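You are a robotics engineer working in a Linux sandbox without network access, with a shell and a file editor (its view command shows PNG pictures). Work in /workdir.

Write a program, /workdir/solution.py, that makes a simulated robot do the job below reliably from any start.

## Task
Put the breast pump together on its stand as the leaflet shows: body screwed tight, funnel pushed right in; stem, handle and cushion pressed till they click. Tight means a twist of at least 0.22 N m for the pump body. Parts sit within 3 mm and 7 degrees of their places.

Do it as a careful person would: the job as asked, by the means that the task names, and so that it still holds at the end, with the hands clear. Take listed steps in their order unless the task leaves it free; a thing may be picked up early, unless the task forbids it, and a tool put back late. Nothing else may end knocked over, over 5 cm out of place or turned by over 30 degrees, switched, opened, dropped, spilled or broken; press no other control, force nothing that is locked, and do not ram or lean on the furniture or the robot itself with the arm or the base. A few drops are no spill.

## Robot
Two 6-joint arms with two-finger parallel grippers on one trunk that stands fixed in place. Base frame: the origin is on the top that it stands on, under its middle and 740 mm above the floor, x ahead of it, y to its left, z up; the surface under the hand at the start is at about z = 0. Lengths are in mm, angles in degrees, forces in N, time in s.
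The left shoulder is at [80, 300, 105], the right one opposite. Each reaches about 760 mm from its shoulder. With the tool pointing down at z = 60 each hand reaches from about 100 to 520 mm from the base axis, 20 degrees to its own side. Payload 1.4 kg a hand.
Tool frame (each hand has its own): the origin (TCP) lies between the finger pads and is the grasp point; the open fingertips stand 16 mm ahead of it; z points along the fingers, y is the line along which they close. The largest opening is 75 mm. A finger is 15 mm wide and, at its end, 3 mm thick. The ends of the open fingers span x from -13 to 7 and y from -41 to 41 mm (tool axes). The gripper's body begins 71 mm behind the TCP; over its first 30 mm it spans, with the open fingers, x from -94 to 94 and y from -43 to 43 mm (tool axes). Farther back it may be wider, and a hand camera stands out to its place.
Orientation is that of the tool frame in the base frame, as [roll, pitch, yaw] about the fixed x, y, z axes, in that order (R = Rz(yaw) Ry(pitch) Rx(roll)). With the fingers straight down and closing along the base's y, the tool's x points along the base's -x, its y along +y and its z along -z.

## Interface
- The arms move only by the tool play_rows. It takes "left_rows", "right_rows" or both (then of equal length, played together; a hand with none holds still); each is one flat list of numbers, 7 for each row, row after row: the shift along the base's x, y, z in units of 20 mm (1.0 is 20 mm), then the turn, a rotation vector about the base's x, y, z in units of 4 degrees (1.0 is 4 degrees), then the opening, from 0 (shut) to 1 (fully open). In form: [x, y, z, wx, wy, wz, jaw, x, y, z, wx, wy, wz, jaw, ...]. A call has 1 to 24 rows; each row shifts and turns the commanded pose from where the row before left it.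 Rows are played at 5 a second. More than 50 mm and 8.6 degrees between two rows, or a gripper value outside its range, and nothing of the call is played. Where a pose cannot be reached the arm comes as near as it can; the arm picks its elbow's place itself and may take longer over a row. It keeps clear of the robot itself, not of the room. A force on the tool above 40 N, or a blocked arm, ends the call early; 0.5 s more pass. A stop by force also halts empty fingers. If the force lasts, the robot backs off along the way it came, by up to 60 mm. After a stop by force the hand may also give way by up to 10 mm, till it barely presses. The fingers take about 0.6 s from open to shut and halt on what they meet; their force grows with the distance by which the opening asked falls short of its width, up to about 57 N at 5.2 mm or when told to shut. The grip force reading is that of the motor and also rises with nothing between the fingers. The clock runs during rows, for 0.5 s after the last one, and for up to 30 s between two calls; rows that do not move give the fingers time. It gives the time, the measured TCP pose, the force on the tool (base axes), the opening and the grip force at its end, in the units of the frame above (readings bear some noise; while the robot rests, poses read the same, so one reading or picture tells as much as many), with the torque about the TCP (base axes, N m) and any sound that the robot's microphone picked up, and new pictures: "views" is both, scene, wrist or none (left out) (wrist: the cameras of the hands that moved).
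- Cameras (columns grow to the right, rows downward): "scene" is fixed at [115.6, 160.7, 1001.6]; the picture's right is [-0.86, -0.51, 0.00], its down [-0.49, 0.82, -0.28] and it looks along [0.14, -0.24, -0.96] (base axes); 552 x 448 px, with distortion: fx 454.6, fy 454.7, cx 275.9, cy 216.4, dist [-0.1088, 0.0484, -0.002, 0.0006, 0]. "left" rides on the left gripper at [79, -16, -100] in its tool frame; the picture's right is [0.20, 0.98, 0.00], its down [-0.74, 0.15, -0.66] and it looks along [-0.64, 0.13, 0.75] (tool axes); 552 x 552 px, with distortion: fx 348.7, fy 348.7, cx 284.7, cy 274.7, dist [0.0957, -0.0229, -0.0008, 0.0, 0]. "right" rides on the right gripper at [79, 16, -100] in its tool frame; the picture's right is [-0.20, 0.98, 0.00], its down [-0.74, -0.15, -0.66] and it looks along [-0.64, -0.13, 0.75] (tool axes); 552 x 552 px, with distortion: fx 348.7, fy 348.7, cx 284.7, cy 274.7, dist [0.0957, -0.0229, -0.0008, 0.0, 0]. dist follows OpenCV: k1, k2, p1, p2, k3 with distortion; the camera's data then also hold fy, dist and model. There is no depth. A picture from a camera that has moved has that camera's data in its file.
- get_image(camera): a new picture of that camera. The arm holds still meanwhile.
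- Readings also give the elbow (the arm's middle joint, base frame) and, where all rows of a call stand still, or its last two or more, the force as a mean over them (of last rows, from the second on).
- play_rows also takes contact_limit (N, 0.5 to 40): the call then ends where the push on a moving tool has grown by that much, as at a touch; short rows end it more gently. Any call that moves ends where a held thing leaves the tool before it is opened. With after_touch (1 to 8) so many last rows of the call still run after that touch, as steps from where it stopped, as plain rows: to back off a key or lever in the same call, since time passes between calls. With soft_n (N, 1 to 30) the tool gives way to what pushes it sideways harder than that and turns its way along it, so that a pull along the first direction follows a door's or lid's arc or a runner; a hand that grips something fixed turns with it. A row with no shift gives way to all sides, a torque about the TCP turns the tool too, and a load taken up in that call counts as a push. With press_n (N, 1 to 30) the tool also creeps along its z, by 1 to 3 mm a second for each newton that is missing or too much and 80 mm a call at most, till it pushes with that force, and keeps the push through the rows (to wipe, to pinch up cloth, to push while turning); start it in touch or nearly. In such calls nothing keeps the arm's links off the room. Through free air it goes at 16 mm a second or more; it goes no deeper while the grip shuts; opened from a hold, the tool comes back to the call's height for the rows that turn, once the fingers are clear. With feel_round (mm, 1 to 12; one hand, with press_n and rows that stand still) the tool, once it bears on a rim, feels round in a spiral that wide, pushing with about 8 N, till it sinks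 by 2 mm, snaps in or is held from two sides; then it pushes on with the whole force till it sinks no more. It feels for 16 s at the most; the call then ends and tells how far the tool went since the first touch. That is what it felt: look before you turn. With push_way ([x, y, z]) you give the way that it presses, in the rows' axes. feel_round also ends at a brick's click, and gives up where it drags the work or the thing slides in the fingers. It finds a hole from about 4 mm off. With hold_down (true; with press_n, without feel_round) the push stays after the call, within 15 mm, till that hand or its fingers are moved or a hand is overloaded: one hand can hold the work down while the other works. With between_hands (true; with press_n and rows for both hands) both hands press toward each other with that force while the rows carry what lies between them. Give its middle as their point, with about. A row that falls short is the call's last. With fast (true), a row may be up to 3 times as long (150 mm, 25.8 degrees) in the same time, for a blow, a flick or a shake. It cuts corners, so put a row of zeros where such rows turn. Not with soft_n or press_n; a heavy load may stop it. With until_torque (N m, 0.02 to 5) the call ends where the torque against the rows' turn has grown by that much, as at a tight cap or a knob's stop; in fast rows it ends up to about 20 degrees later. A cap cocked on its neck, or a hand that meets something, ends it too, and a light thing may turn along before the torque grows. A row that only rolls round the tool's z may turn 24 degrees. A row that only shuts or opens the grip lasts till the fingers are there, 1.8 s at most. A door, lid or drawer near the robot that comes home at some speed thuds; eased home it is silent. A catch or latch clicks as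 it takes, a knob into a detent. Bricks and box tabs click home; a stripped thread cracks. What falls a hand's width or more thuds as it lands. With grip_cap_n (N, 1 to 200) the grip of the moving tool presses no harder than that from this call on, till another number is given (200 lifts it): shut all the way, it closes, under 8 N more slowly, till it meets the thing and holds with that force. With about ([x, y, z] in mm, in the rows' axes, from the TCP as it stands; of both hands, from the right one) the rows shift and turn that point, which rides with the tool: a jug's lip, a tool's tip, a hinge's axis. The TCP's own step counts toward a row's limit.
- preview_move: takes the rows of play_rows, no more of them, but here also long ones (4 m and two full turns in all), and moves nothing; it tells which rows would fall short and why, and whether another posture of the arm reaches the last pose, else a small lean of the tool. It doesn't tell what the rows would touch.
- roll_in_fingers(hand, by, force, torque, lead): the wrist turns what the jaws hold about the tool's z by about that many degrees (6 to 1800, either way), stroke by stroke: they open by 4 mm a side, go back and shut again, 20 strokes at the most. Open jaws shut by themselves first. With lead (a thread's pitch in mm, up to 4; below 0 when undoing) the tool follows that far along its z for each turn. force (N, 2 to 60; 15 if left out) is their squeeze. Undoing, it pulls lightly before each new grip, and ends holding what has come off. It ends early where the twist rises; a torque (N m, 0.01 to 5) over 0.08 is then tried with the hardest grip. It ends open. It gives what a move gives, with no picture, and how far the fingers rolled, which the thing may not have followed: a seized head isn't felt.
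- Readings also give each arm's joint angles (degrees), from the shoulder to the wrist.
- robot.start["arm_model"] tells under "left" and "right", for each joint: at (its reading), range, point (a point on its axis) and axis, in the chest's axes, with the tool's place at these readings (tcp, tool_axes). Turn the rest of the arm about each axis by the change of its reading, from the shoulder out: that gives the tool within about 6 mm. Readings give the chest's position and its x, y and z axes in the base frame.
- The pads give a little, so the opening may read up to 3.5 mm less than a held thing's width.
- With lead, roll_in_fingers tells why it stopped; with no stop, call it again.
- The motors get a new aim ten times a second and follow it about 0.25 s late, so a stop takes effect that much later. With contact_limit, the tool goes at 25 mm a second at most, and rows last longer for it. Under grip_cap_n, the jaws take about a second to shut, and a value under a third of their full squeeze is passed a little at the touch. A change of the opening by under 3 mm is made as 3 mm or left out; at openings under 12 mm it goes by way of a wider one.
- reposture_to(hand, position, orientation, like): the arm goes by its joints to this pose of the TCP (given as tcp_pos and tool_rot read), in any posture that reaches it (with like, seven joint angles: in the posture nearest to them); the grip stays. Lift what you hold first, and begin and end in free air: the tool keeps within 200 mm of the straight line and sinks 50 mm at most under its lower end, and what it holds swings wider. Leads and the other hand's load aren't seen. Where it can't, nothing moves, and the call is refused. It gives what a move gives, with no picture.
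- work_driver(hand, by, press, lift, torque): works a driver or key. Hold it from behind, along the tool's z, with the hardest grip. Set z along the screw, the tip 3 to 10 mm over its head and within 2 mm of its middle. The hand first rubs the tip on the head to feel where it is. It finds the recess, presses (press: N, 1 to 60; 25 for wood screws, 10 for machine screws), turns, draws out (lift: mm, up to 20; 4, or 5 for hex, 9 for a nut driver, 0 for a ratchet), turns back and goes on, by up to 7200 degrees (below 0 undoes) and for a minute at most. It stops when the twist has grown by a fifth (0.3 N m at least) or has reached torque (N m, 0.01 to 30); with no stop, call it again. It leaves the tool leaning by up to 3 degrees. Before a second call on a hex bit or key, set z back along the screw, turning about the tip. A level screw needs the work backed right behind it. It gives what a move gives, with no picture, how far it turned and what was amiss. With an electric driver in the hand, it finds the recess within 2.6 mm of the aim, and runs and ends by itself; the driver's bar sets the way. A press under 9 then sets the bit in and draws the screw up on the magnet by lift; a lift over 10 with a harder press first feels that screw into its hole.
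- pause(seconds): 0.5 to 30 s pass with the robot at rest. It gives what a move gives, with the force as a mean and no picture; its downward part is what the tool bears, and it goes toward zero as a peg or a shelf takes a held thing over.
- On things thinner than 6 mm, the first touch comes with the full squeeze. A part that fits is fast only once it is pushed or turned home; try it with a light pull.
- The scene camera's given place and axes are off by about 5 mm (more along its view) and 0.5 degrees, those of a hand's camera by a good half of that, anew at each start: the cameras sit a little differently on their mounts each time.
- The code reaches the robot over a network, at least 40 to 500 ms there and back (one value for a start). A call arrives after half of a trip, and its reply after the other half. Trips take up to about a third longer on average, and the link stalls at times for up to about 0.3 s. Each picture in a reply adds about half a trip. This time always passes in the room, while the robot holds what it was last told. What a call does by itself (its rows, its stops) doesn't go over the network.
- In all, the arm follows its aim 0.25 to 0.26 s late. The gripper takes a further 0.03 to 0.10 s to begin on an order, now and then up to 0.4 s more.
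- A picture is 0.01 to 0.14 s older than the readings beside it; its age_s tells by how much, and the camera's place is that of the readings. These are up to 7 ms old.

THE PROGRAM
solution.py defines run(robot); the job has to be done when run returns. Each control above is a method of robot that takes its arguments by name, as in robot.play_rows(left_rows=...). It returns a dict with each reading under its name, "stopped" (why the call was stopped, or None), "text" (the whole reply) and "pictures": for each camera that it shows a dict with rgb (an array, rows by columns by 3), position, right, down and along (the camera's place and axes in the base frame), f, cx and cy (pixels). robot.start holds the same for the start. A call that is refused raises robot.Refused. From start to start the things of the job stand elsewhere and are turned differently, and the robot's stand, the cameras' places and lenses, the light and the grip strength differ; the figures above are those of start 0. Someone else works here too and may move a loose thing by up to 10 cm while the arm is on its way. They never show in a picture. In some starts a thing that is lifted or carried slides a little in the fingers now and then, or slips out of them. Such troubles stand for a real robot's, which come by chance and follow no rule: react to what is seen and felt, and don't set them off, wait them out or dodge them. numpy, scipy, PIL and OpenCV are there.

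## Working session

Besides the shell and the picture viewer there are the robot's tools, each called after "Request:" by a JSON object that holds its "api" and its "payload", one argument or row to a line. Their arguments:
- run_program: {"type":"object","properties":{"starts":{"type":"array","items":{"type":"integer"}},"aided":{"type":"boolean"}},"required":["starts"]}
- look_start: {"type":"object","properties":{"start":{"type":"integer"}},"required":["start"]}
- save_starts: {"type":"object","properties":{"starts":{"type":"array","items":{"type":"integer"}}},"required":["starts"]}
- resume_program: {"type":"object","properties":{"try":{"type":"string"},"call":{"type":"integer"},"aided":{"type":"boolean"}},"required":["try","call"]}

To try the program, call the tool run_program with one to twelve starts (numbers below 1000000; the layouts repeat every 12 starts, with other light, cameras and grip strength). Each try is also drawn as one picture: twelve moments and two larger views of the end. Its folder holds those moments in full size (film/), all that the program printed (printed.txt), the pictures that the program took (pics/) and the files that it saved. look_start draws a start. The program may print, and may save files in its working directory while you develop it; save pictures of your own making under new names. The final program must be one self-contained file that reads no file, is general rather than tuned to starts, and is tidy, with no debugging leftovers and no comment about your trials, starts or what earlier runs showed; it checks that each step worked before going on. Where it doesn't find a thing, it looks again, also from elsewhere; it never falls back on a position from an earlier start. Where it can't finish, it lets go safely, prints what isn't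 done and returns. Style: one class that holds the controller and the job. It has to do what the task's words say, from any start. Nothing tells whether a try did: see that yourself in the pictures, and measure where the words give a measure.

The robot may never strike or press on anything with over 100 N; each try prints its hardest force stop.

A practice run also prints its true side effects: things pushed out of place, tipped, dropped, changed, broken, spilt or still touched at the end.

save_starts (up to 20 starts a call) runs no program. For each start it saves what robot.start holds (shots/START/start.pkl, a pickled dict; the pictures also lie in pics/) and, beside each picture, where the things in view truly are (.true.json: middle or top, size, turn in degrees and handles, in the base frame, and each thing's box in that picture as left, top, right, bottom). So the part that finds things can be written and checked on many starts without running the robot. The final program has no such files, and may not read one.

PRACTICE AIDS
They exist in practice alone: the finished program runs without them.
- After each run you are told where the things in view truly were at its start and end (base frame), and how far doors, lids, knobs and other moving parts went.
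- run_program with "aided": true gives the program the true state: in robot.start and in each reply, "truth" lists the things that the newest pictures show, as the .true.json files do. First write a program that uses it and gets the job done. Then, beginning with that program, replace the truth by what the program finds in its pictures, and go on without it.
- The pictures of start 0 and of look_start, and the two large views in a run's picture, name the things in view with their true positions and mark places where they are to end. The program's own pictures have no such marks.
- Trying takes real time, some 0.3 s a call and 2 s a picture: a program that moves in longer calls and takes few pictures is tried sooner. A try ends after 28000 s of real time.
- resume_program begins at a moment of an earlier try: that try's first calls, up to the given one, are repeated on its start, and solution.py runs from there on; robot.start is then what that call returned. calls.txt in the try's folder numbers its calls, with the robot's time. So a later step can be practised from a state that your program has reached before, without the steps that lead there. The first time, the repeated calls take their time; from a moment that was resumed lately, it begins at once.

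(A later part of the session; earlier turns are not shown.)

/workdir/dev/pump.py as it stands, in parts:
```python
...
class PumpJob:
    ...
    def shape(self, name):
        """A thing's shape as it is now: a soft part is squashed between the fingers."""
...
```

Request:
{"api": "run_program", "payload": {
  "starts": [118,119,120,121,122,123,124,125,126,127,128,129]
}}

```text
start 118: the program ran to its end; ended at 820 s after 544 calls; force stops 0; side effects: none; picture: runs/082_start118/film.png
truly, at the start (base frame, mm): pump stand middle [397.0, 180.0, 12.0], turned 132.0 degrees; milk collecting bottle middle [394.0, 379.0, 52.0], turned -91.0 degrees; duckbill valve middle [311.0, 335.0, 17.0], turned 177.0 degrees; pump diaphragm middle [206.0, -13.0, 15.0], turned 102.0 degrees; pump funnel middle [355.0, -68.0, 39.0], turned -90.0 degrees; pump body middle [386.0, 485.0, 51.0], turned -91.0 degrees; pull stem middle [278.0, -125.0, 21.0], turned -90.0 degrees; pump handle middle [418.0, -140.0, 56.0], turned -90.0 degrees; funnel cushion middle [342.0, -170.0, 19.0], turned -90.0 degrees; grey drying tray middle [340.0, 440.0, 16.0], turned -91.0 degrees; blue drying tray middle [350.0, -120.0, 53.0], turned -90.0 degrees; yellow whale t-shirt middle [604.0, -247.0, 33.0], its own corners (two of the hem, then the upper outer ends) [[692.0, -212.0, 13.0], [610.0, -207.0, 2.0], [527.0, -179.0, 4.0], [639.0, -339.0, 1.0]], the middle of its top edge [523.0, -285.0, 6.0], 21% lying open; breast pump leaflet middle [636.0, 131.0, 133.0], turned -88.0 degrees; folded blue t-shirt middle [594.0, 544.0, 30.0], turned 91.0 degrees; folded grey t-shirt middle [598.0, 551.0, 10.0], turned 89.0 degrees
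truly, at the end (base frame, mm): pump stand middle [397.0, 182.0, 12.0], turned 131.0 degrees; milk collecting bottle middle [397.0, 182.0, 53.0], turned 155.0 degrees; pump funnel middle [370.0, 137.0, 164.0], turned -67.0 degrees; pump body middle [392.0, 173.0, 136.0], turned 59.0 degrees; pull stem middle [397.0, 182.0, 202.0], turned -36.0 degrees; pump handle middle [408.0, 201.0, 145.0], turned 59.0 degrees; funnel cushion middle [357.0, 116.0, 180.0], turned -156.0 degrees; grey drying tray middle [340.0, 440.0, 16.0], turned -91.0 degrees; blue drying tray middle [350.0, -120.0, 53.0], turned -90.0 degrees; yellow whale t-shirt middle [604.0, -247.0, 33.0], its own corners (two of the hem, then the upper outer ends) [[692.0, -212.0, 13.0], [610.0, -207.0, 2.0], [527.0, -179.0, 4.0], [639.0, -339.0, 1.0]], the middle of its top edge [523.0, -285.0, 6.0], 21% lying open

start 119: the program ran to its end; ended at 829 s after 548 calls; force stops 0; side effects: none; picture: runs/082_start119/film.png
truly, at the start (base frame, mm): pump stand middle [415.0, 212.0, 12.0], turned 157.0 degrees; milk collecting bottle middle [405.0, 380.0, 52.0], turned -90.0 degrees; duckbill valve middle [299.0, 247.0, 19.0], turned -48.0 degrees; pump diaphragm middle [218.0, -12.0, 15.0], turned -143.0 degrees; pump funnel middle [359.0, -121.0, 39.0], turned -82.0 degrees; pump body middle [395.0, 485.0, 51.0], turned -90.0 degrees; pull stem middle [291.0, -188.0, 21.0], turned -82.0 degrees; pump handle middle [431.0, -184.0, 56.0], turned -82.0 degrees; funnel cushion middle [360.0, -224.0, 19.0], turned -82.0 degrees; blue drying tray middle [361.0, -173.0, 53.0], turned -82.0 degrees; grey drying tray middle [350.0, 440.0, 16.0], turned -90.0 degrees; yellow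 whale t-shirt middle [604.0, -247.0, 33.0], its own corners (two of the hem, then the upper outer ends) [[692.0, -212.0, 13.0], [610.0, -207.0, 2.0], [527.0, -179.0, 4.0], [639.0, -339.0, 1.0]], the middle of its top edge [523.0, -285.0, 6.0], 21% lying open; breast pump leaflet middle [622.0, 123.0, 133.0], turned -94.0 degrees; folded blue t-shirt middle [594.0, 544.0, 30.0], turned 91.0 degrees; folded grey t-shirt middle [598.0, 551.0, 10.0], turned 89.0 degrees
truly, at the end (base frame, mm): pump stand middle [415.0, 220.0, 12.0], turned 157.0 degrees; milk collecting bottle middle [415.0, 221.0, 53.0], turned 141.0 degrees; pump funnel middle [398.0, 171.0, 164.0], turned -27.0 degrees; pump body middle [411.0, 211.0, 136.0], turned 71.0 degrees; pull stem middle [415.0, 221.0, 202.0], turned -30.0 degrees; pump handle middle [422.0, 241.0, 145.0], turned 71.0 degrees; funnel cushion middle [390.0, 148.0, 181.0], turned 12.0 degrees; grey drying tray middle [350.0, 440.0, 16.0], turned -90.0 degrees; blue drying tray middle [362.0, -175.0, 53.0], turned -82.0 degrees; yellow whale t-shirt middle [604.0, -247.0, 33.0], its own corners (two of the hem, then the upper outer ends) [[692.0, -212.0, 13.0], [610.0, -207.0, 2.0], [527.0, -179.0, 4.0], [639.0, -339.0, 1.0]], the middle of its top edge [523.0, -285.0, 6.0], 21% lying open

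start 120: the program ran to its end; ended at 838 s after 527 calls; force stops 0; side effects: none; picture: runs/082_start120/film.png
truly, at the start (base frame, mm): pump stand middle [407.0, -47.0, 12.0], turned -99.0 degrees; milk collecting bottle middle [405.0, 180.0, 52.0], turned -90.0 degrees; duckbill valve middle [316.0, 194.0, 23.0], turned -164.0 degrees; pump diaphragm middle [294.0, -163.0, 15.0], turned -10.0 degrees; pump funnel middle [354.0, -282.0, 39.0], turned -91.0 degrees; pump body middle [395.0, 285.0, 51.0], turned -90.0 degrees; pull stem middle [276.0, -338.0, 21.0], turned -91.0 degrees; pump handle middle [415.0, -355.0, 56.0], turned -91.0 degrees; funnel cushion middle [339.0, -384.0, 19.0], turned -91.0 degrees; blue drying tray middle [348.0, -334.0, 53.0], turned -91.0 degrees; grey drying tray middle [350.0, 240.0, 16.0], turned -90.0 degrees; folded blue t-shirt middle [594.0, 344.0, 30.0], turned 91.0 degrees; folded grey t-shirt middle [598.0, 351.0, 10.0], turned 89.0 degrees; yellow whale t-shirt middle [604.0, -447.0, 33.0], its own corners (two of the hem, then the upper outer ends) [[692.0, -412.0, 13.0], [610.0, -407.0, 2.0], [527.0, -379.0, 4.0], [639.0, -539.0, 1.0]], the middle of its top edge [523.0, -485.0, 6.0], 21% lying open; breast pump leaflet middle [621.0, 5.0, 133.0], turned -87.0 degrees
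truly, at the end (base frame, mm): pump stand middle [402.0, -44.0, 12.0], turned -99.0 degrees; milk collecting bottle middle [402.0, -44.0, 53.0], turned 137.0 degrees; pump funnel middle [383.0, -93.0, 164.0], turned -37.0 degrees; pump body middle [399.0, -53.0, 136.0], turned 69.0 degrees; pull stem middle [402.0, -43.0, 202.0], turned -36.0 degrees; pump handle middle [411.0, -24.0, 145.0], turned 68.0 degrees; funnel cushion middle [374.0, -116.0, 180.0], turned -138.0 degrees; blue drying tray middle [349.0, -336.0, 53.0], turned -91.0 degrees; grey drying tray middle [350.0, 240.0, 16.0], turned -90.0 degrees; folded blue t-shirt middle [594.0, 344.0, 30.0], turned 91.0 degrees; folded grey t-shirt middle [598.0, 351.0, 10.0], turned 89.0 degrees; yellow whale t-shirt middle [604.0, -447.0, 33.0], its own corners (two of the hem, then the upper outer ends) [[692.0, -412.0, 13.0], [610.0, -407.0, 2.0], [527.0, -379.0, 4.0], [639.0, -539.0, 1.0]], the middle of its top edge [523.0, -485.0, 6.0], 21% lying open

start 121: the program ran to its end; ended at 744 s after 477 calls; force stops 0; side effects: none; picture: runs/082_start121/film.png
truly, at the start (base frame, mm): pump stand middle [341.0, -38.0, 12.0], turned 69.0 degrees; milk collecting bottle middle [404.0, 177.0, 52.0], turned -92.0 degrees; duckbill valve middle [335.0, 228.0, 23.0], turned 166.0 degrees; pump diaphragm middle [244.0, -186.0, 15.0], turned 170.0 degrees; pump funnel middle [356.0, -290.0, 39.0], turned -91.0 degrees; pump body middle [397.0, 283.0, 51.0], turned -92.0 degrees; pull stem middle [278.0, -345.0, 21.0], turned -91.0 degrees; pump handle middle [417.0, -363.0, 56.0], turned -91.0 degrees; funnel cushion middle [341.0, -391.0, 19.0], turned -91.0 degrees;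 blue drying tray middle [350.0, -341.0, 53.0], turned -91.0 degrees; grey drying tray middle [351.0, 238.0, 16.0], turned -92.0 degrees; folded blue t-shirt middle [594.0, 344.0, 30.0], turned 91.0 degrees; folded grey t-shirt middle [598.0, 351.0, 10.0], turned 89.0 degrees; yellow whale t-shirt middle [604.0, -447.0, 33.0], its own corners (two of the hem, then the upper outer ends) [[692.0, -412.0, 13.0], [610.0, -407.0, 2.0], [527.0, -379.0, 4.0], [639.0, -539.0, 1.0]], the middle of its top edge [523.0, -485.0, 6.0], 21% lying open; breast pump leaflet middle [616.0, -56.0, 133.0], turned -93.0 degrees
truly, at the end (base frame, mm): pump stand middle [341.0, -35.0, 12.0], turned 68.0 degrees; milk collecting bottle middle [340.0, -34.0, 53.0], turned 102.0 degrees; pump funnel middle [311.0, -78.0, 164.0], turned -36.0 degrees; pump body middle [335.0, -43.0, 136.0], turned 56.0 degrees; pull stem middle [340.0, -34.0, 202.0], turned -30.0 degrees; pump handle middle [353.0, -16.0, 145.0], turned 55.0 degrees; funnel cushion middle [297.0, -98.0, 180.0], turned -133.0 degrees; blue drying tray middle [351.0, -343.0, 53.0], turned -91.0 degrees; grey drying tray middle [355.0, 238.0, 16.0], turned -91.0 degrees; folded blue t-shirt middle [594.0, 344.0, 30.0], turned 91.0 degrees; folded grey t-shirt middle [598.0, 351.0, 10.0], turned 89.0 degrees; yellow whale t-shirt middle [604.0, -447.0, 33.0], its own corners (two of the hem, then the upper outer ends) [[692.0, -412.0, 13.0], [610.0, -407.0, 2.0], [527.0, -379.0, 4.0], [639.0, -539.0, 1.0]], the middle of its top edge [523.0, -485.0, 6.0], 21% lying open

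start 122: the program ran to its end; ended at 856 s after 535 calls; force stops 0; side effects: none; picture: runs/082_start122/film.png
truly, at the start (base frame, mm): pump stand middle [357.0, -36.0, 12.0], turned 11.0 degrees; milk collecting bottle middle [342.0, 235.0, 52.0], turned -93.0 degrees; duckbill valve middle [254.0, 161.0, 19.0], turned 124.0 degrees; pump diaphragm middle [222.0, -118.0, 15.0], turned 139.0 degrees; pump funnel middle [320.0, -228.0, 39.0], turned -91.0 degrees; pump body middle [337.0, 341.0, 51.0], turned -93.0 degrees; pull stem middle [242.0, -284.0, 21.0], turned -91.0 degrees; pump handle middle [382.0, -301.0, 56.0], turned -91.0 degrees; funnel cushion middle [306.0, -330.0, 19.0], turned -91.0 degrees; blue drying tray middle [314.0, -280.0, 53.0], turned -91.0 degrees; grey drying tray middle [290.0, 298.0, 16.0], turned -93.0 degrees; folded blue t-shirt middle [544.0, 394.0, 30.0], turned 91.0 degrees; yellow whale t-shirt middle [554.0, -397.0, 33.0], its own corners (two of the hem, then the upper outer ends) [[642.0, -362.0, 13.0], [560.0, -357.0, 2.0], [477.0, -329.0, 4.0], [589.0, -489.0, 1.0]], the middle of its top edge [473.0, -435.0, 6.0], 21% lying open; folded grey t-shirt middle [548.0, 401.0, 10.0], turned 89.0 degrees; breast pump leaflet middle [583.0, -30.0, 133.0], turned -87.0 degrees
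truly, at the end (base frame, mm): pump stand middle [358.0, -31.0, 12.0], turned 10.0 degrees; milk collecting bottle middle [358.0, -31.0, 53.0], turned 163.0 degrees; pump funnel middle [324.0, -71.0, 164.0], turned -72.0 degrees; pump body middle [351.0, -39.0, 136.0], turned 50.0 degrees; pull stem middle [358.0, -31.0, 202.0], turned -32.0 degrees; pump handle middle [372.0, -14.0, 145.0], turned 50.0 degrees; funnel cushion middle [309.0, -91.0, 180.0], turned -29.0 degrees; grey drying tray middle [290.0, 298.0, 16.0], turned -93.0 degrees; blue drying tray middle [315.0, -281.0, 53.0], turned -90.0 degrees; folded blue t-shirt middle [544.0, 394.0, 30.0], turned 91.0 degrees; yellow whale t-shirt middle [554.0, -397.0, 33.0], its own corners (two of the hem, then the upper outer ends) [[642.0, -362.0, 13.0], [560.0, -357.0, 2.0], [477.0, -329.0, 4.0], [589.0, -489.0, 1.0]], the middle of its top edge [473.0, -435.0, 6.0], 21% lying open; folded grey t-shirt middle [548.0, 401.0, 10.0], turned 89.0 degrees

start 123: the program ran to its end; ended at 957 s after 616 calls; force stops 0; side effects: none; picture: runs/082_start123/film.png
truly, at the start (base frame, mm): pump stand middle [223.0, -57.0, 12.0], turned -46.0 degrees; milk collecting bottle middle [305.0, 180.0, 52.0], turned -90.0 degrees; duckbill valve middle [126.0, 105.0, 19.0], turned -170.0 degrees; pump diaphragm middle [234.0, -170.0, 15.0], turned -67.0 degrees; pump funnel middle [255.0, -318.0, 39.0], turned -80.0 degrees; pump body middle [295.0, 285.0, 51.0], turned -90.0 degrees; pull stem middle [189.0, -387.0, 21.0], turned -80.0 degrees; pump handle middle [329.0, -379.0, 56.0], turned -80.0 degrees; funnel cushion middle [259.0, -421.0, 19.0], turned -80.0 degrees; folded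 blue t-shirt middle [494.0, 344.0, 30.0], turned 91.0 degrees; folded grey t-shirt middle [498.0, 351.0, 10.0], turned 89.0 degrees; blue drying tray middle [259.0, -370.0, 53.0], turned -80.0 degrees; grey drying tray middle [250.0, 240.0, 16.0], turned -90.0 degrees; yellow whale t-shirt middle [504.0, -447.0, 33.0], its own corners (two of the hem, then the upper outer ends) [[592.0, -412.0, 13.0], [510.0, -407.0, 2.0], [427.0, -379.0, 4.0], [539.0, -539.0, 1.0]], the middle of its top edge [423.0, -485.0, 6.0], 21% lying open; breast pump leaflet middle [527.0, -29.0, 133.0], turned -85.0 degrees
truly, at the end (base frame, mm): pump stand middle [223.0, -55.0, 12.0], turned -48.0 degrees; milk collecting bottle middle [224.0, -55.0, 53.0], turned 165.0 degrees; pump funnel middle [217.0, -107.0, 164.0], turned -23.0 degrees; pump body middle [222.0, -65.0, 136.0], turned 83.0 degrees; pull stem middle [224.0, -54.0, 202.0], turned 41.0 degrees; pump handle middle [227.0, -33.0, 145.0], turned 82.0 degrees; funnel cushion middle [214.0, -132.0, 180.0], turned -121.0 degrees; blue drying tray middle [260.0, -372.0, 53.0], turned -80.0 degrees; grey drying tray middle [250.0, 240.0, 16.0], turned -90.0 degrees; folded blue t-shirt middle [494.0, 344.0, 30.0], turned 91.0 degrees; folded grey t-shirt middle [498.0, 351.0, 10.0], turned 89.0 degrees; yellow whale t-shirt middle [504.0, -447.0, 33.0], its own corners (two of the hem, then the upper outer ends) [[592.0, -412.0, 13.0], [510.0, -407.0, 2.0], [427.0, -379.0, 4.0], [539.0, -539.0, 1.0]], the middle of its top edge [423.0, -485.0, 6.0], 21% lying open; breast pump leaflet middle [527.0, -29.0, 133.0], turned -85.0 degrees

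start 124: the program ran to its end; ended at 846 s after 465 calls; force stops 0; side effects: none; picture: runs/082_start124/film.png
truly, at the start (base frame, mm): pump stand middle [298.0, 152.0, 12.0], turned -156.0 degrees; milk collecting bottle middle [344.0, 362.0, 52.0], turned -95.0 degrees; duckbill valve middle [219.0, 373.0, 23.0], turned 88.0 degrees; pump diaphragm middle [160.0, 18.0, 15.0], turned -94.0 degrees; pump funnel middle [317.0, -90.0, 39.0], turned -95.0 degrees; pump body middle [342.0, 468.0, 51.0], turned -95.0 degrees; pull stem middle [236.0, -141.0, 21.0], turned -95.0 degrees; pump handle middle [374.0, -167.0, 56.0], turned -95.0 degrees; funnel cushion middle [296.0, -191.0, 19.0], turned -95.0 degrees; yellow whale t-shirt middle [554.0, -247.0, 33.0], its own corners (two of the hem, then the upper outer ends) [[642.0, -212.0, 13.0], [560.0, -207.0, 2.0], [477.0, -179.0, 4.0], [589.0, -339.0, 1.0]], the middle of its top edge [473.0, -285.0, 6.0], 21% lying open; grey drying tray middle [294.0, 427.0, 16.0], turned -95.0 degrees; blue drying tray middle [308.0, -142.0, 53.0], turned -95.0 degrees; breast pump leaflet middle [566.0, 153.0, 133.0], turned -95.0 degrees; folded blue t-shirt middle [544.0, 544.0, 30.0], turned 91.0 degrees; folded grey t-shirt middle [548.0, 551.0, 10.0], turned 89.0 degrees
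truly, at the end (base frame, mm): pump stand middle [299.0, 153.0, 12.0], turned -156.0 degrees; milk collecting bottle middle [299.0, 154.0, 53.0], turned 153.0 degrees; pump funnel middle [274.0, 107.0, 164.0], turned -63.0 degrees; pump body middle [294.0, 144.0, 136.0], turned 63.0 degrees; pull stem middle [298.0, 154.0, 202.0], turned -50.0 degrees; pump handle middle [309.0, 173.0, 145.0], turned 63.0 degrees; funnel cushion middle [263.0, 85.0, 180.0], turned -80.0 degrees; grey drying tray middle [294.0, 427.0, 16.0], turned -95.0 degrees; blue drying tray middle [308.0, -141.0, 53.0], turned -95.0 degrees; yellow whale t-shirt middle [554.0, -247.0, 33.0], its own corners (two of the hem, then the upper outer ends) [[642.0, -212.0, 13.0], [560.0, -207.0, 2.0], [477.0, -179.0, 4.0], [589.0, -339.0, 1.0]], the middle of its top edge [473.0, -285.0, 6.0], 21% lying open; breast pump leaflet middle [566.0, 153.0, 133.0], turned -95.0 degrees; folded blue t-shirt middle [544.0, 544.0, 30.0], turned 91.0 degrees; folded grey t-shirt middle [548.0, 551.0, 10.0], turned 89.0 degrees

start 125: the program ran to its end; ended at 785 s after 507 calls; force stops 0; side effects: none; picture: runs/082_start125/film.png
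truly, at the start (base frame, mm): pump stand middle [390.0, -48.0, 12.0], turned -74.0 degrees; milk collecting bottle middle [405.0, 180.0, 52.0], turned -90.0 degrees; duckbill valve middle [291.0, 150.0, 23.0], turned 12.0 degrees; pump diaphragm middle [314.0, -174.0, 15.0], turned -55.0 degrees; pump funnel middle [357.0, -300.0, 39.0], turned -84.0 degrees; pump body middle [395.0, 285.0, 51.0], turned -90.0 degrees; pull stem middle [286.0, -364.0, 21.0], turned -84.0 degrees; pump handle middle [427.0, -365.0, 56.0], turned -84.0 degrees; funnel cushion middle [354.0, -403.0, 19.0], turned -84.0 degrees; blue drying tray middle [357.0, -352.0, 53.0], turned -84.0 degrees; grey drying tray middle [350.0, 240.0, 16.0], turned -90.0 degrees; folded blue t-shirt middle [594.0, 344.0, 30.0], turned 91.0 degrees; folded grey t-shirt middle [598.0, 351.0, 10.0], turned 89.0 degrees; yellow whale t-shirt middle [604.0, -447.0, 33.0], its own corners (two of the hem, then the upper outer ends) [[692.0, -412.0, 13.0], [610.0, -407.0, 2.0], [527.0, -379.0, 4.0], [639.0, -539.0, 1.0]], the middle of its top edge [523.0, -485.0, 6.0], 21% lying open; breast pump leaflet middle [607.0, -82.0, 133.0], turned -90.0 degrees
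truly, at the end (base frame, mm): pump stand middle [388.0, -48.0, 12.0], turned -74.0 degrees; milk collecting bottle middle [389.0, -48.0, 53.0], turned 105.0 degrees; pump funnel middle [362.0, -93.0, 164.0], turned -31.0 degrees; pump body middle [383.0, -57.0, 136.0], turned 60.0 degrees; pull stem middle [389.0, -48.0, 202.0], turned -30.0 degrees; pump handle middle [400.0, -29.0, 145.0], turned 60.0 degrees; funnel cushion middle [349.0, -115.0, 180.0], turned -174.0 degrees; blue drying tray middle [358.0, -354.0, 53.0], turned -84.0 degrees; grey drying tray middle [350.0, 240.0, 16.0], turned -90.0 degrees; folded blue t-shirt middle [594.0, 344.0, 30.0], turned 91.0 degrees; folded grey t-shirt middle [598.0, 351.0, 10.0], turned 89.0 degrees; yellow whale t-shirt middle [604.0, -447.0, 33.0], its own corners (two of the hem, then the upper outer ends) [[692.0, -412.0, 13.0], [610.0, -407.0, 2.0], [527.0, -379.0, 4.0], [639.0, -539.0, 1.0]], the middle of its top edge [523.0, -485.0, 6.0], 21% lying open

start 126: the program ran to its end; ended at 909 s after 539 calls; force stops 0; side effects: none; picture: runs/082_start126/film.png
truly, at the start (base frame, mm): pump stand middle [307.0, 202.0, 12.0], turned -31.0 degrees; milk collecting bottle middle [305.0, 430.0, 52.0], turned -90.0 degrees; duckbill valve middle [102.0, 475.0, 19.0], turned -125.0 degrees; pump diaphragm middle [111.0, 12.0, 15.0], turned -24.0 degrees; pump funnel middle [268.0, -32.0, 39.0], turned -87.0 degrees; pump body middle [295.0, 535.0, 51.0], turned -90.0 degrees; pull stem middle [193.0, -93.0, 21.0], turned -87.0 degrees; pump handle middle [334.0, -101.0, 56.0], turned -87.0 degrees; funnel cushion middle [259.0, -135.0, 19.0], turned -87.0 degrees; breast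 pump leaflet middle [538.0, 221.0, 133.0], turned -91.0 degrees; yellow whale t-shirt middle [504.0, -197.0, 33.0], its own corners (two of the hem, then the upper outer ends) [[592.0, -162.0, 13.0], [510.0, -157.0, 2.0], [427.0, -129.0, 4.0], [539.0, -289.0, 1.0]], the middle of its top edge [423.0, -235.0, 6.0], 21% lying open; blue drying tray middle [265.0, -85.0, 53.0], turned -87.0 degrees; grey drying tray middle [250.0, 490.0, 16.0], turned -90.0 degrees; folded blue t-shirt middle [494.0, 594.0, 30.0], turned 91.0 degrees; folded grey t-shirt middle [498.0, 601.0, 10.0], turned 89.0 degrees
truly, at the end (base frame, mm): pump stand middle [306.0, 204.0, 12.0], turned -33.0 degrees; milk collecting bottle middle [306.0, 203.0, 53.0], turned 12.0 degrees; pump funnel middle [275.0, 246.0, 164.0], turned 22.0 degrees; pump body middle [300.0, 212.0, 136.0], turned -54.0 degrees; pull stem middle [306.0, 203.0, 202.0], turned -36.0 degrees; pump handle middle [319.0, 185.0, 145.0], turned -54.0 degrees; funnel cushion middle [261.0, 266.0, 180.0], turned -150.0 degrees; grey drying tray middle [250.0, 490.0, 16.0], turned -90.0 degrees; blue drying tray middle [266.0, -83.0, 53.0], turned -87.0 degrees; breast pump leaflet middle [538.0, 221.0, 133.0], turned -91.0 degrees; yellow whale t-shirt middle [504.0, -197.0, 33.0], its own corners (two of the hem, then the upper outer ends) [[592.0, -162.0, 13.0], [510.0, -157.0, 2.0], [427.0, -129.0, 4.0], [539.0, -289.0, 1.0]], the middle of its top edge [423.0, -235.0, 6.0], 21% lying open; folded blue t-shirt middle [494.0, 594.0, 30.0], turned 91.0 degrees; folded grey t-shirt middle [498.0, 601.0, 10.0], turned 89.0 degrees

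start 127: the program ran to its end; ended at 985 s after 542 calls; force stops 0; side effects: none; picture: runs/082_start127/film.png
truly, at the start (base frame, mm): pump stand middle [265.0, 183.0, 12.0], turned 89.0 degrees; milk collecting bottle middle [305.0, 380.0, 52.0], turned -90.0 degrees; duckbill valve middle [240.0, 286.0, 19.0], turned 160.0 degrees; pump diaphragm middle [149.0, 33.0, 15.0], turned 55.0 degrees; pump funnel middle [260.0, -105.0, 39.0], turned -91.0 degrees; pump body middle [295.0, 485.0, 51.0], turned -90.0 degrees; pull stem middle [181.0, -160.0, 21.0], turned -91.0 degrees; pump handle middle [321.0, -178.0, 56.0], turned -91.0 degrees; funnel cushion middle [244.0, -207.0, 19.0], turned -91.0 degrees; breast pump leaflet middle [523.0, 211.0, 133.0], turned -92.0 degrees; yellow whale t-shirt middle [504.0, -247.0, 33.0], its own corners (two of the hem, then the upper outer ends) [[592.0, -212.0, 13.0], [510.0, -207.0, 2.0], [427.0, -179.0, 4.0], [539.0, -339.0, 1.0]], the middle of its top edge [423.0, -285.0, 6.0], 21% lying open; blue drying tray middle [253.0, -157.0, 53.0], turned -91.0 degrees; grey drying tray middle [250.0, 440.0, 16.0], turned -90.0 degrees; folded blue t-shirt middle [494.0, 544.0, 30.0], turned 91.0 degrees; folded grey t-shirt middle [498.0, 551.0, 10.0], turned 89.0 degrees
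truly, at the end (base frame, mm): pump stand middle [263.0, 184.0, 12.0], turned 87.0 degrees; milk collecting bottle middle [264.0, 184.0, 53.0], turned 164.0 degrees; pump body middle [261.0, 174.0, 136.0], turned 73.0 degrees; pull stem middle [264.0, 183.0, 201.0], turned -48.0 degrees; pump handle middle [270.0, 205.0, 145.0], turned 72.0 degrees; grey drying tray middle [250.0, 440.0, 16.0], turned -90.0 degrees; blue drying tray middle [254.0, -157.0, 53.0], turned -91.0 degrees; breast pump leaflet middle [523.0, 211.0, 133.0], turned -92.0 degrees; yellow whale t-shirt middle [504.0, -247.0, 33.0], its own corners (two of the hem, then the upper outer ends) [[592.0, -212.0, 13.0], [510.0, -207.0, 2.0], [427.0, -179.0, 4.0], [539.0, -339.0, 1.0]], the middle of its top edge [423.0, -285.0, 6.0], 21% lying open; folded blue t-shirt middle [494.0, 544.0, 30.0], turned 91.0 degrees; folded grey t-shirt middle [498.0, 551.0, 10.0], turned 89.0 degrees
Stopped, since the funnel is not where it was. Not done: funnel in place, cushion in place, pump upright

start 128: the program ran to its end; ended at 923 s after 496 calls; force stops 0; side effects: none; picture: runs/082_start128/film.png
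truly, at the start (base frame, mm): pump stand middle [305.0, -36.0, 12.0], turned 102.0 degrees; milk collecting bottle middle [394.0, 177.0, 52.0], turned -95.0 degrees; duckbill valve middle [255.0, 197.0, 23.0], turned -141.0 degrees; pump diaphragm middle [316.0, -190.0, 15.0], turned 88.0 degrees; pump funnel middle [381.0, -298.0, 39.0], turned -101.0 degrees; pump body middle [394.0, 283.0, 51.0], turned -95.0 degrees; pull stem middle [294.0, -339.0, 21.0], turned -101.0 degrees; pump handle middle [429.0, -381.0, 56.0], turned -101.0 degrees; funnel cushion middle [348.0, -395.0, 19.0], turned -101.0 degrees; blue drying tray middle [366.0, -348.0, 53.0], turned -101.0 degrees; grey drying tray middle [345.0, 242.0, 16.0], turned -95.0 degrees; folded blue t-shirt middle [594.0, 344.0, 30.0], turned 91.0 degrees; folded grey t-shirt middle [598.0, 351.0, 10.0], turned 89.0 degrees; yellow whale t-shirt middle [604.0, -447.0, 33.0], its own corners (two of the hem, then the upper outer ends) [[692.0, -412.0, 13.0], [610.0, -407.0, 2.0], [527.0, -379.0, 4.0], [639.0, -539.0, 1.0]], the middle of its top edge [523.0, -485.0, 6.0], 21% lying open; breast pump leaflet middle [621.0, -84.0, 133.0], turned -86.0 degrees
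truly, at the end (base frame, mm): pump stand middle [307.0, -31.0, 12.0], turned 101.0 degrees; milk collecting bottle middle [307.0, -30.0, 53.0], turned 19.0 degrees; pump funnel middle [281.0, -76.0, 164.0], turned -65.0 degrees; pump body middle [302.0, -39.0, 136.0], turned 60.0 degrees; pull stem middle [307.0, -30.0, 202.0], turned -38.0 degrees; pump handle middle [317.0, -11.0, 145.0], turned 61.0 degrees; funnel cushion middle [268.0, -98.0, 180.0], turned -118.0 degrees; blue drying tray middle [366.0, -349.0, 53.0], turned -101.0 degrees; grey drying tray middle [345.0, 242.0, 16.0], turned -95.0 degrees; folded blue t-shirt middle [594.0, 344.0, 30.0], turned 91.0 degrees; yellow whale t-shirt middle [604.0, -447.0, 33.0], its own corners (two of the hem, then the upper outer ends) [[692.0, -412.0, 13.0], [610.0, -407.0, 2.0], [527.0, -379.0, 4.0], [639.0, -539.0, 1.0]], the middle of its top edge [523.0, -485.0, 6.0], 21% lying open; folded grey t-shirt middle [598.0, 351.0, 10.0], turned 89.0 degrees

start 129: the program ran to its end; ended at 856 s after 496 calls; force stops 0; side effects: none; picture: runs/082_start129/film.png
truly, at the start (base frame, mm): pump stand middle [313.0, -48.0, 12.0], turned 99.0 degrees; milk collecting bottle middle [351.0, 212.0, 52.0], turned -93.0 degrees; duckbill valve middle [239.0, 199.0, 23.0], turned -120.0 degrees; pump funnel middle [313.0, -217.0, 39.0], turned -91.0 degrees; pump body middle [346.0, 318.0, 51.0], turned -93.0 degrees; pull stem middle [235.0, -273.0, 21.0], turned -91.0 degrees; pump handle middle [375.0, -290.0, 56.0], turned -91.0 degrees; funnel cushion middle [299.0, -319.0, 19.0], turned -91.0 degrees; grey drying tray middle [299.0, 275.0, 16.0], turned -93.0 degrees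; blue drying tray middle [307.0, -269.0, 53.0], turned -91.0 degrees; folded blue t-shirt middle [544.0, 394.0, 30.0], turned 91.0 degrees; folded grey t-shirt middle [548.0, 401.0, 10.0], turned 89.0 degrees; yellow whale t-shirt middle [554.0, -397.0, 33.0], its own corners (two of the hem, then the upper outer ends) [[642.0, -362.0, 13.0], [560.0, -357.0, 2.0], [477.0, -329.0, 4.0], [589.0, -489.0, 1.0]], the middle of its top edge [473.0, -435.0, 6.0], 21% lying open; breast pump leaflet middle [579.0, -39.0, 133.0], turned -93.0 degrees
truly, at the end (base frame, mm): pump stand middle [322.0, -48.0, 12.0], turned 97.0 degrees; milk collecting bottle middle [321.0, -48.0, 53.0], turned 172.0 degrees; pump funnel middle [291.0, -91.0, 164.0], turned -71.0 degrees; pump body middle [316.0, -56.0, 136.0], turned 55.0 degrees; pull stem middle [322.0, -47.0, 202.0], turned -64.0 degrees; pump handle middle [334.0, -30.0, 145.0], turned 54.0 degrees; funnel cushion middle [277.0, -111.0, 180.0], turned -65.0 degrees; blue drying tray middle [308.0, -271.0, 53.0], turned -91.0 degrees; grey drying tray middle [299.0, 275.0, 16.0], turned -93.0 degrees; folded blue t-shirt middle [544.0, 394.0, 30.0], turned 91.0 degrees; yellow whale t-shirt middle [554.0, -397.0, 33.0], its own corners (two of the hem, then the upper outer ends) [[642.0, -362.0, 13.0], [560.0, -357.0, 2.0], [477.0, -329.0, 4.0], [589.0, -489.0, 1.0]], the middle of its top edge [473.0, -435.0, 6.0], 21% lying open; folded grey t-shirt middle [548.0, 401.0, 10.0], turned 89.0 degrees
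```

```bash
cd /workdir && cmp solution.py dev/pump_082.py && ls runs/082_start127 && ls runs/082_start127/pics | wc -l && head -3 runs/082_start127/calls.txt | cut -c1-250 && tail -130 runs/082_start127/calls.txt | cut -c1-110 | awk '{printf "%s | ", substr($0,1,60)} NR%3==0{print ""}' | head -50; cat dev/replay.py | head -40
```

```text
calls.txt
film
film.png
pics
printed.txt
solution.py
304
1 0.6 s get_image
2 9.9 s play_rows
3 14.5 s play_rows
413 689.7 s get_image | 414 690.3 s get_image | 415 691.7 s play_rows | 
416 692.9 s play_rows | 417 694.1 s play_rows | 418 695.4 s play_rows | 
419 696.6 s play_rows | 420 697.8 s play_rows | 421 699.0 s play_rows | 
422 700.2 s play_rows | 423 701.9 s play_rows | 424 703.9 s play_rows | 
425 705.7 s play_rows | 426 705.8 s get_image | 427 706.4 s get_image | 
428 709.7 s play_rows | 429 713.3 s play_rows | 430 713.4 s get_image | 
431 715.9 s play_rows | 432 718.7 s play_rows | 433 718.9 s get_image | 
434 723.0 s play_rows | 435 723.1 s get_image | 436 723.9 s get_image | 
437 727.3 s play_rows | 438 730.3 s play_rows | 439 735.8 s play_rows | 
440 736.6 s play_rows | 441 736.7 s get_image | 442 740.0 s play_rows | 
443 740.1 s get_image | 444 743.8 s play_rows | 445 749.3 s play_rows | 
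446 750.7 s play_rows | 447 750.8 s get_image | 448 754.6 s play_rows | 
449 760.0 s play_rows | 450 761.0 s play_rows | 451 761.2 s get_image | 
452 762.0 s get_image | 453 768.0 s play_rows | 454 769.0 s play_rows | 
455 774.5 s play_rows | 456 775.3 s play_rows | 457 775.4 s get_image | 
458 778.7 s play_rows | 459 778.8 s get_image | 460 782.5 s play_rows | 
461 787.9 s play_rows | 462 789.5 s play_rows | 463 789.7 s get_image | 
464 793.5 s play_rows | 465 798.9 s play_rows | 466 800.0 s play_rows | 
467 800.1 s get_image | 468 800.9 s get_image | 469 806.9 s play_rows | 
470 807.9 s play_rows | 471 813.4 s play_rows | 472 814.2 s play_rows | 
473 814.3 s get_image | 474 817.6 s play_rows | 475 817.7 s get_image | 
476 821.6 s play_rows | 477 827.1 s play_rows | 478 828.7 s play_rows | 
479 828.8 s get_image | 480 832.6 s play_rows | 481 838.1 s play_rows | 
482 839.1 s play_rows | 483 839.2 s get_image | 484 840.0 s get_image | 
485 846.0 s play_rows | 486 847.0 s play_rows | 487 852.5 s play_rows | 
488 853.3 s play_rows | 489 853.4 s get_image | 490 856.7 s play_rows | 
491 856.8 s get_image | 492 860.5 s play_rows | 493 866.0 s play_rows | 
494 867.6 s play_rows | 495 867.8 s get_image | 496 871.6 s play_rows | 
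497 877.0 s play_rows | 498 878.0 s play_rows | 499 878.2 s get_image | 
500 879.0 s get_image | 501 885.0 s play_rows | 502 886.1 s play_rows | 
503 891.5 s play_rows | 504 892.3 s play_rows | 505 892.5 s get_image | 
506 895.8 s play_rows | 507 895.9 s get_image | 508 899.8 s play_rows | 
509 905.3 s play_rows | 510 906.9 s play_rows | 511 907.0 s get_image | 
512 910.8 s play_rows | 513 916.2 s play_rows | 514 917.2 s play_rows | 
515 917.4 s get_image | 516 918.1 s get_image | 517 924.1 s play_rows | 
518 925.1 s play_rows | 519 930.6 s play_rows | 520 931.4 s play_rows | 
521 931.5 s get_image | 522 934.7 s play_rows | 523 934.9 s get_image | 
524 938.6 s play_rows | 525 944.0 s play_rows | 526 945.6 s play_rows | 
527 945.8 s get_image | 528 949.5 s play_rows | 529 955.0 s play_rows | 
530 956.0 s play_rows | 531 956.1 s get_image | 532 956.9 s get_image | 
533 962.9 s play_rows | 534 963.9 s play_rows | 535 969.4 s play_rows | 
536 970.2 s play_rows | 537 970.3 s get_image | 538 973.6 s play_rows | 
539 973.7 s get_image | 540 977.4 s play_rows | 541 982.9 s play_rows | 
542 984.5 s play_rows | from harness import *
import glob
def rundir(r): return glob.glob(f'/workdir/runs/{r}*')[0]
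def load(r):
    d=rundir(r); calls=pickle.load(open(d+'/calls.pkl','rb'))
    return d,calls
def pic(d,calls,n,cam=None):
    P=calls[n][2]['pictures']; cam=cam or list(P)[0]; p=dict(P[cam])
    k=sum(1 for c in calls[1:n+1] if c[0]!='get_image'); fs=sorted(glob.glob(f'{d}/pics/*_{cam}*.png')); i=sum(1 for c in calls[:n] if cam in c[2].get('pictures',{}))
    p['rgb']=cv2.imread(fs[i])[...,::-1].copy(); return p
def view(d,calls,n,cam=None):
    cam=cam or list(calls[n][2]['pictures'])[0]; v=make_view(pic(d,calls,n,cam)); v.camera=cam+' camera'; return v
class Replay:
    class Refused(Exception): pass
    def __init__(s,r):
        s.d,s.calls=load(r); s.n=0; s.start=s.get(0)
    def get(s,n):
        L=dict(s.calls[n][2]); L['pictures']={c:pic(s.d,s.calls,n,c) for c in L.get('pictures',{})}; return L
    def __getattr__(s,name):
        def f(**a):
            s.n+=1
            if s.n>=len(s.calls) or s.calls[s.n][0]!=name: raise KeyboardInterrupt(f'diverged at {s.n}')
            return s.get(s.n)
        return f
BARE=Record(balls=np.zeros((0,4)),solids=[])
```

View /workdir/runs/082_start127/film.png

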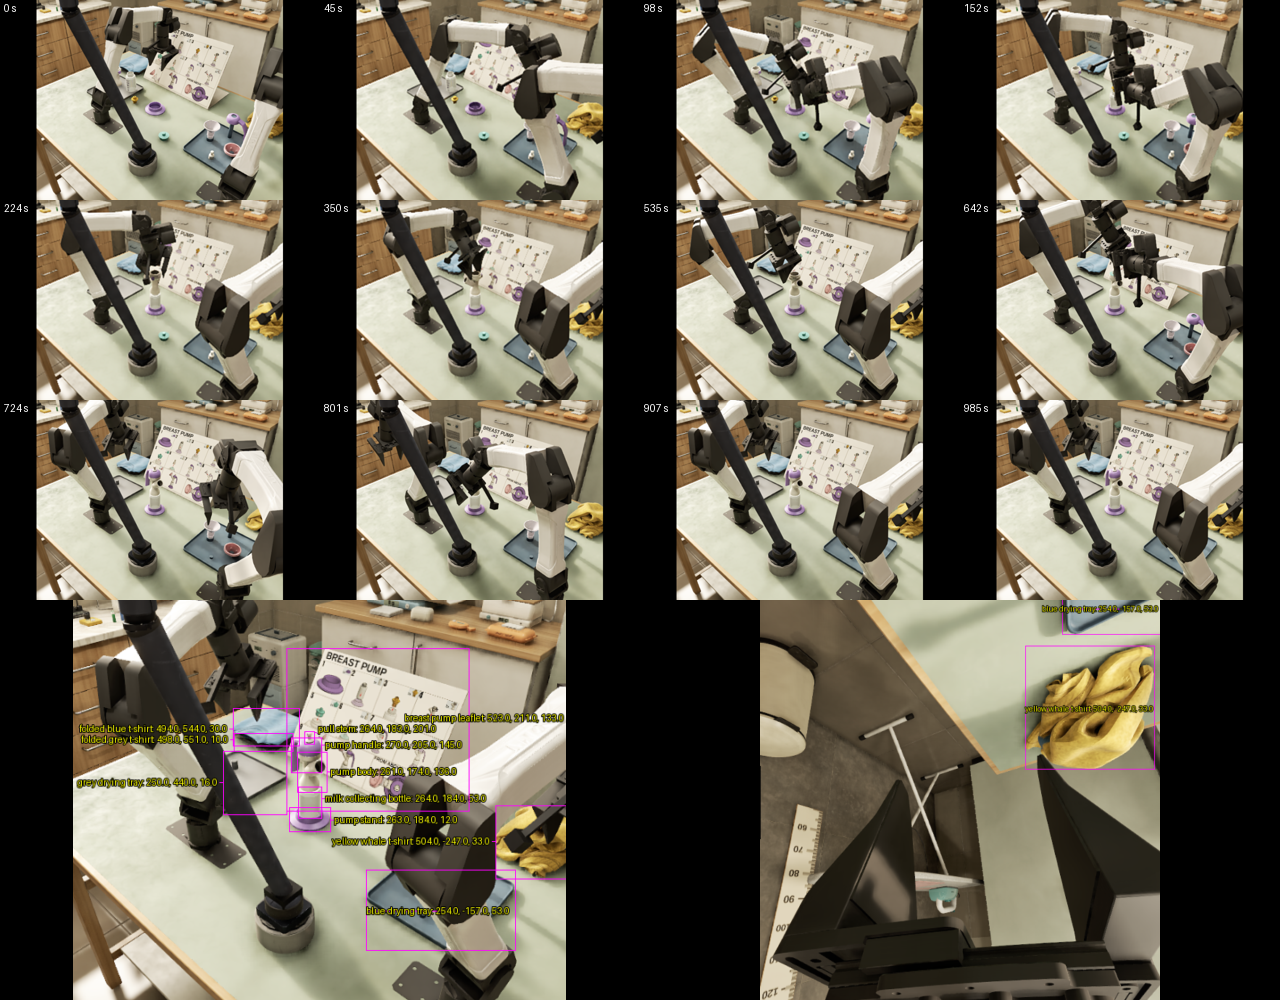

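```bash
cd /workdir && ls runs/082_start127/pics | grep png | tail -48 | head -24 | tr '\n' ' '; python3 - <<'E'
import glob,cv2,numpy as np,json
d='runs/082_start127'
L=[l.split() for l in open(d+'/calls.txt')]
gi=[int(l[0]) for l in L if l[-1]=='get_image']
fs=sorted(glob.glob(d+'/pics/*.png')); print(len(gi),len(fs),fs[:5])
fs=fs[len(fs)-len(gi):]
sel=[(n,f) for n,f in zip(gi,fs) if 435<=n<=459]
print(sel)
ims=[]
for n,f in sel[:9]:
    im=cv2.imread(f); im=cv2.copyMakeBorder(im,0,552-im.shape[0],0,0,0); im=cv2.resize(im,(420,420),interpolation=cv2.INTER_AREA)
    cv2.putText(im,str(n),(5,20),0,0.7,(0,255,255),2); ims.append(im)
while len(ims)<9: ims.append(ims[0]*0)
cv2.imwrite('/tmp/m127.png',np.vstack([np.hstack(ims[i:i+3]) for i in (0,3,6)]))
E
```

```text
427_right.png 429_right.png 432_right.png 439_right.png 442_right.png 445_left.png 450_right.png 451_left.png 456_right.png 457_left.png 469_right.png 470_scene.png 473_right.png 476_scene.png 478_right.png 479_scene.png 484_right.png 486_right.png 490_scene.png 494_right.png 495_scene.png 500_right.png 502_right.png 506_scene.png 149 152 ['runs/082_start127/pics/000_left.png', 'runs/082_start127/pics/000_right.png', 'runs/082_start127/pics/000_scene.png', 'runs/082_start127/pics/001_scene.png', 'runs/082_start127/pics/008_right.png']
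[(435, 'runs/082_start127/pics/478_right.png'), (436, 'runs/082_start127/pics/479_scene.png'), (441, 'runs/082_start127/pics/484_right.png'), (443, 'runs/082_start127/pics/486_right.png'), (447, 'runs/082_start127/pics/490_scene.png'), (451, 'runs/082_start127/pics/494_right.png'), (452, 'runs/082_start127/pics/495_scene.png'), (457, 'runs/082_start127/pics/500_right.png'), (459, 'runs/082_start127/pics/502_right.png')]
```

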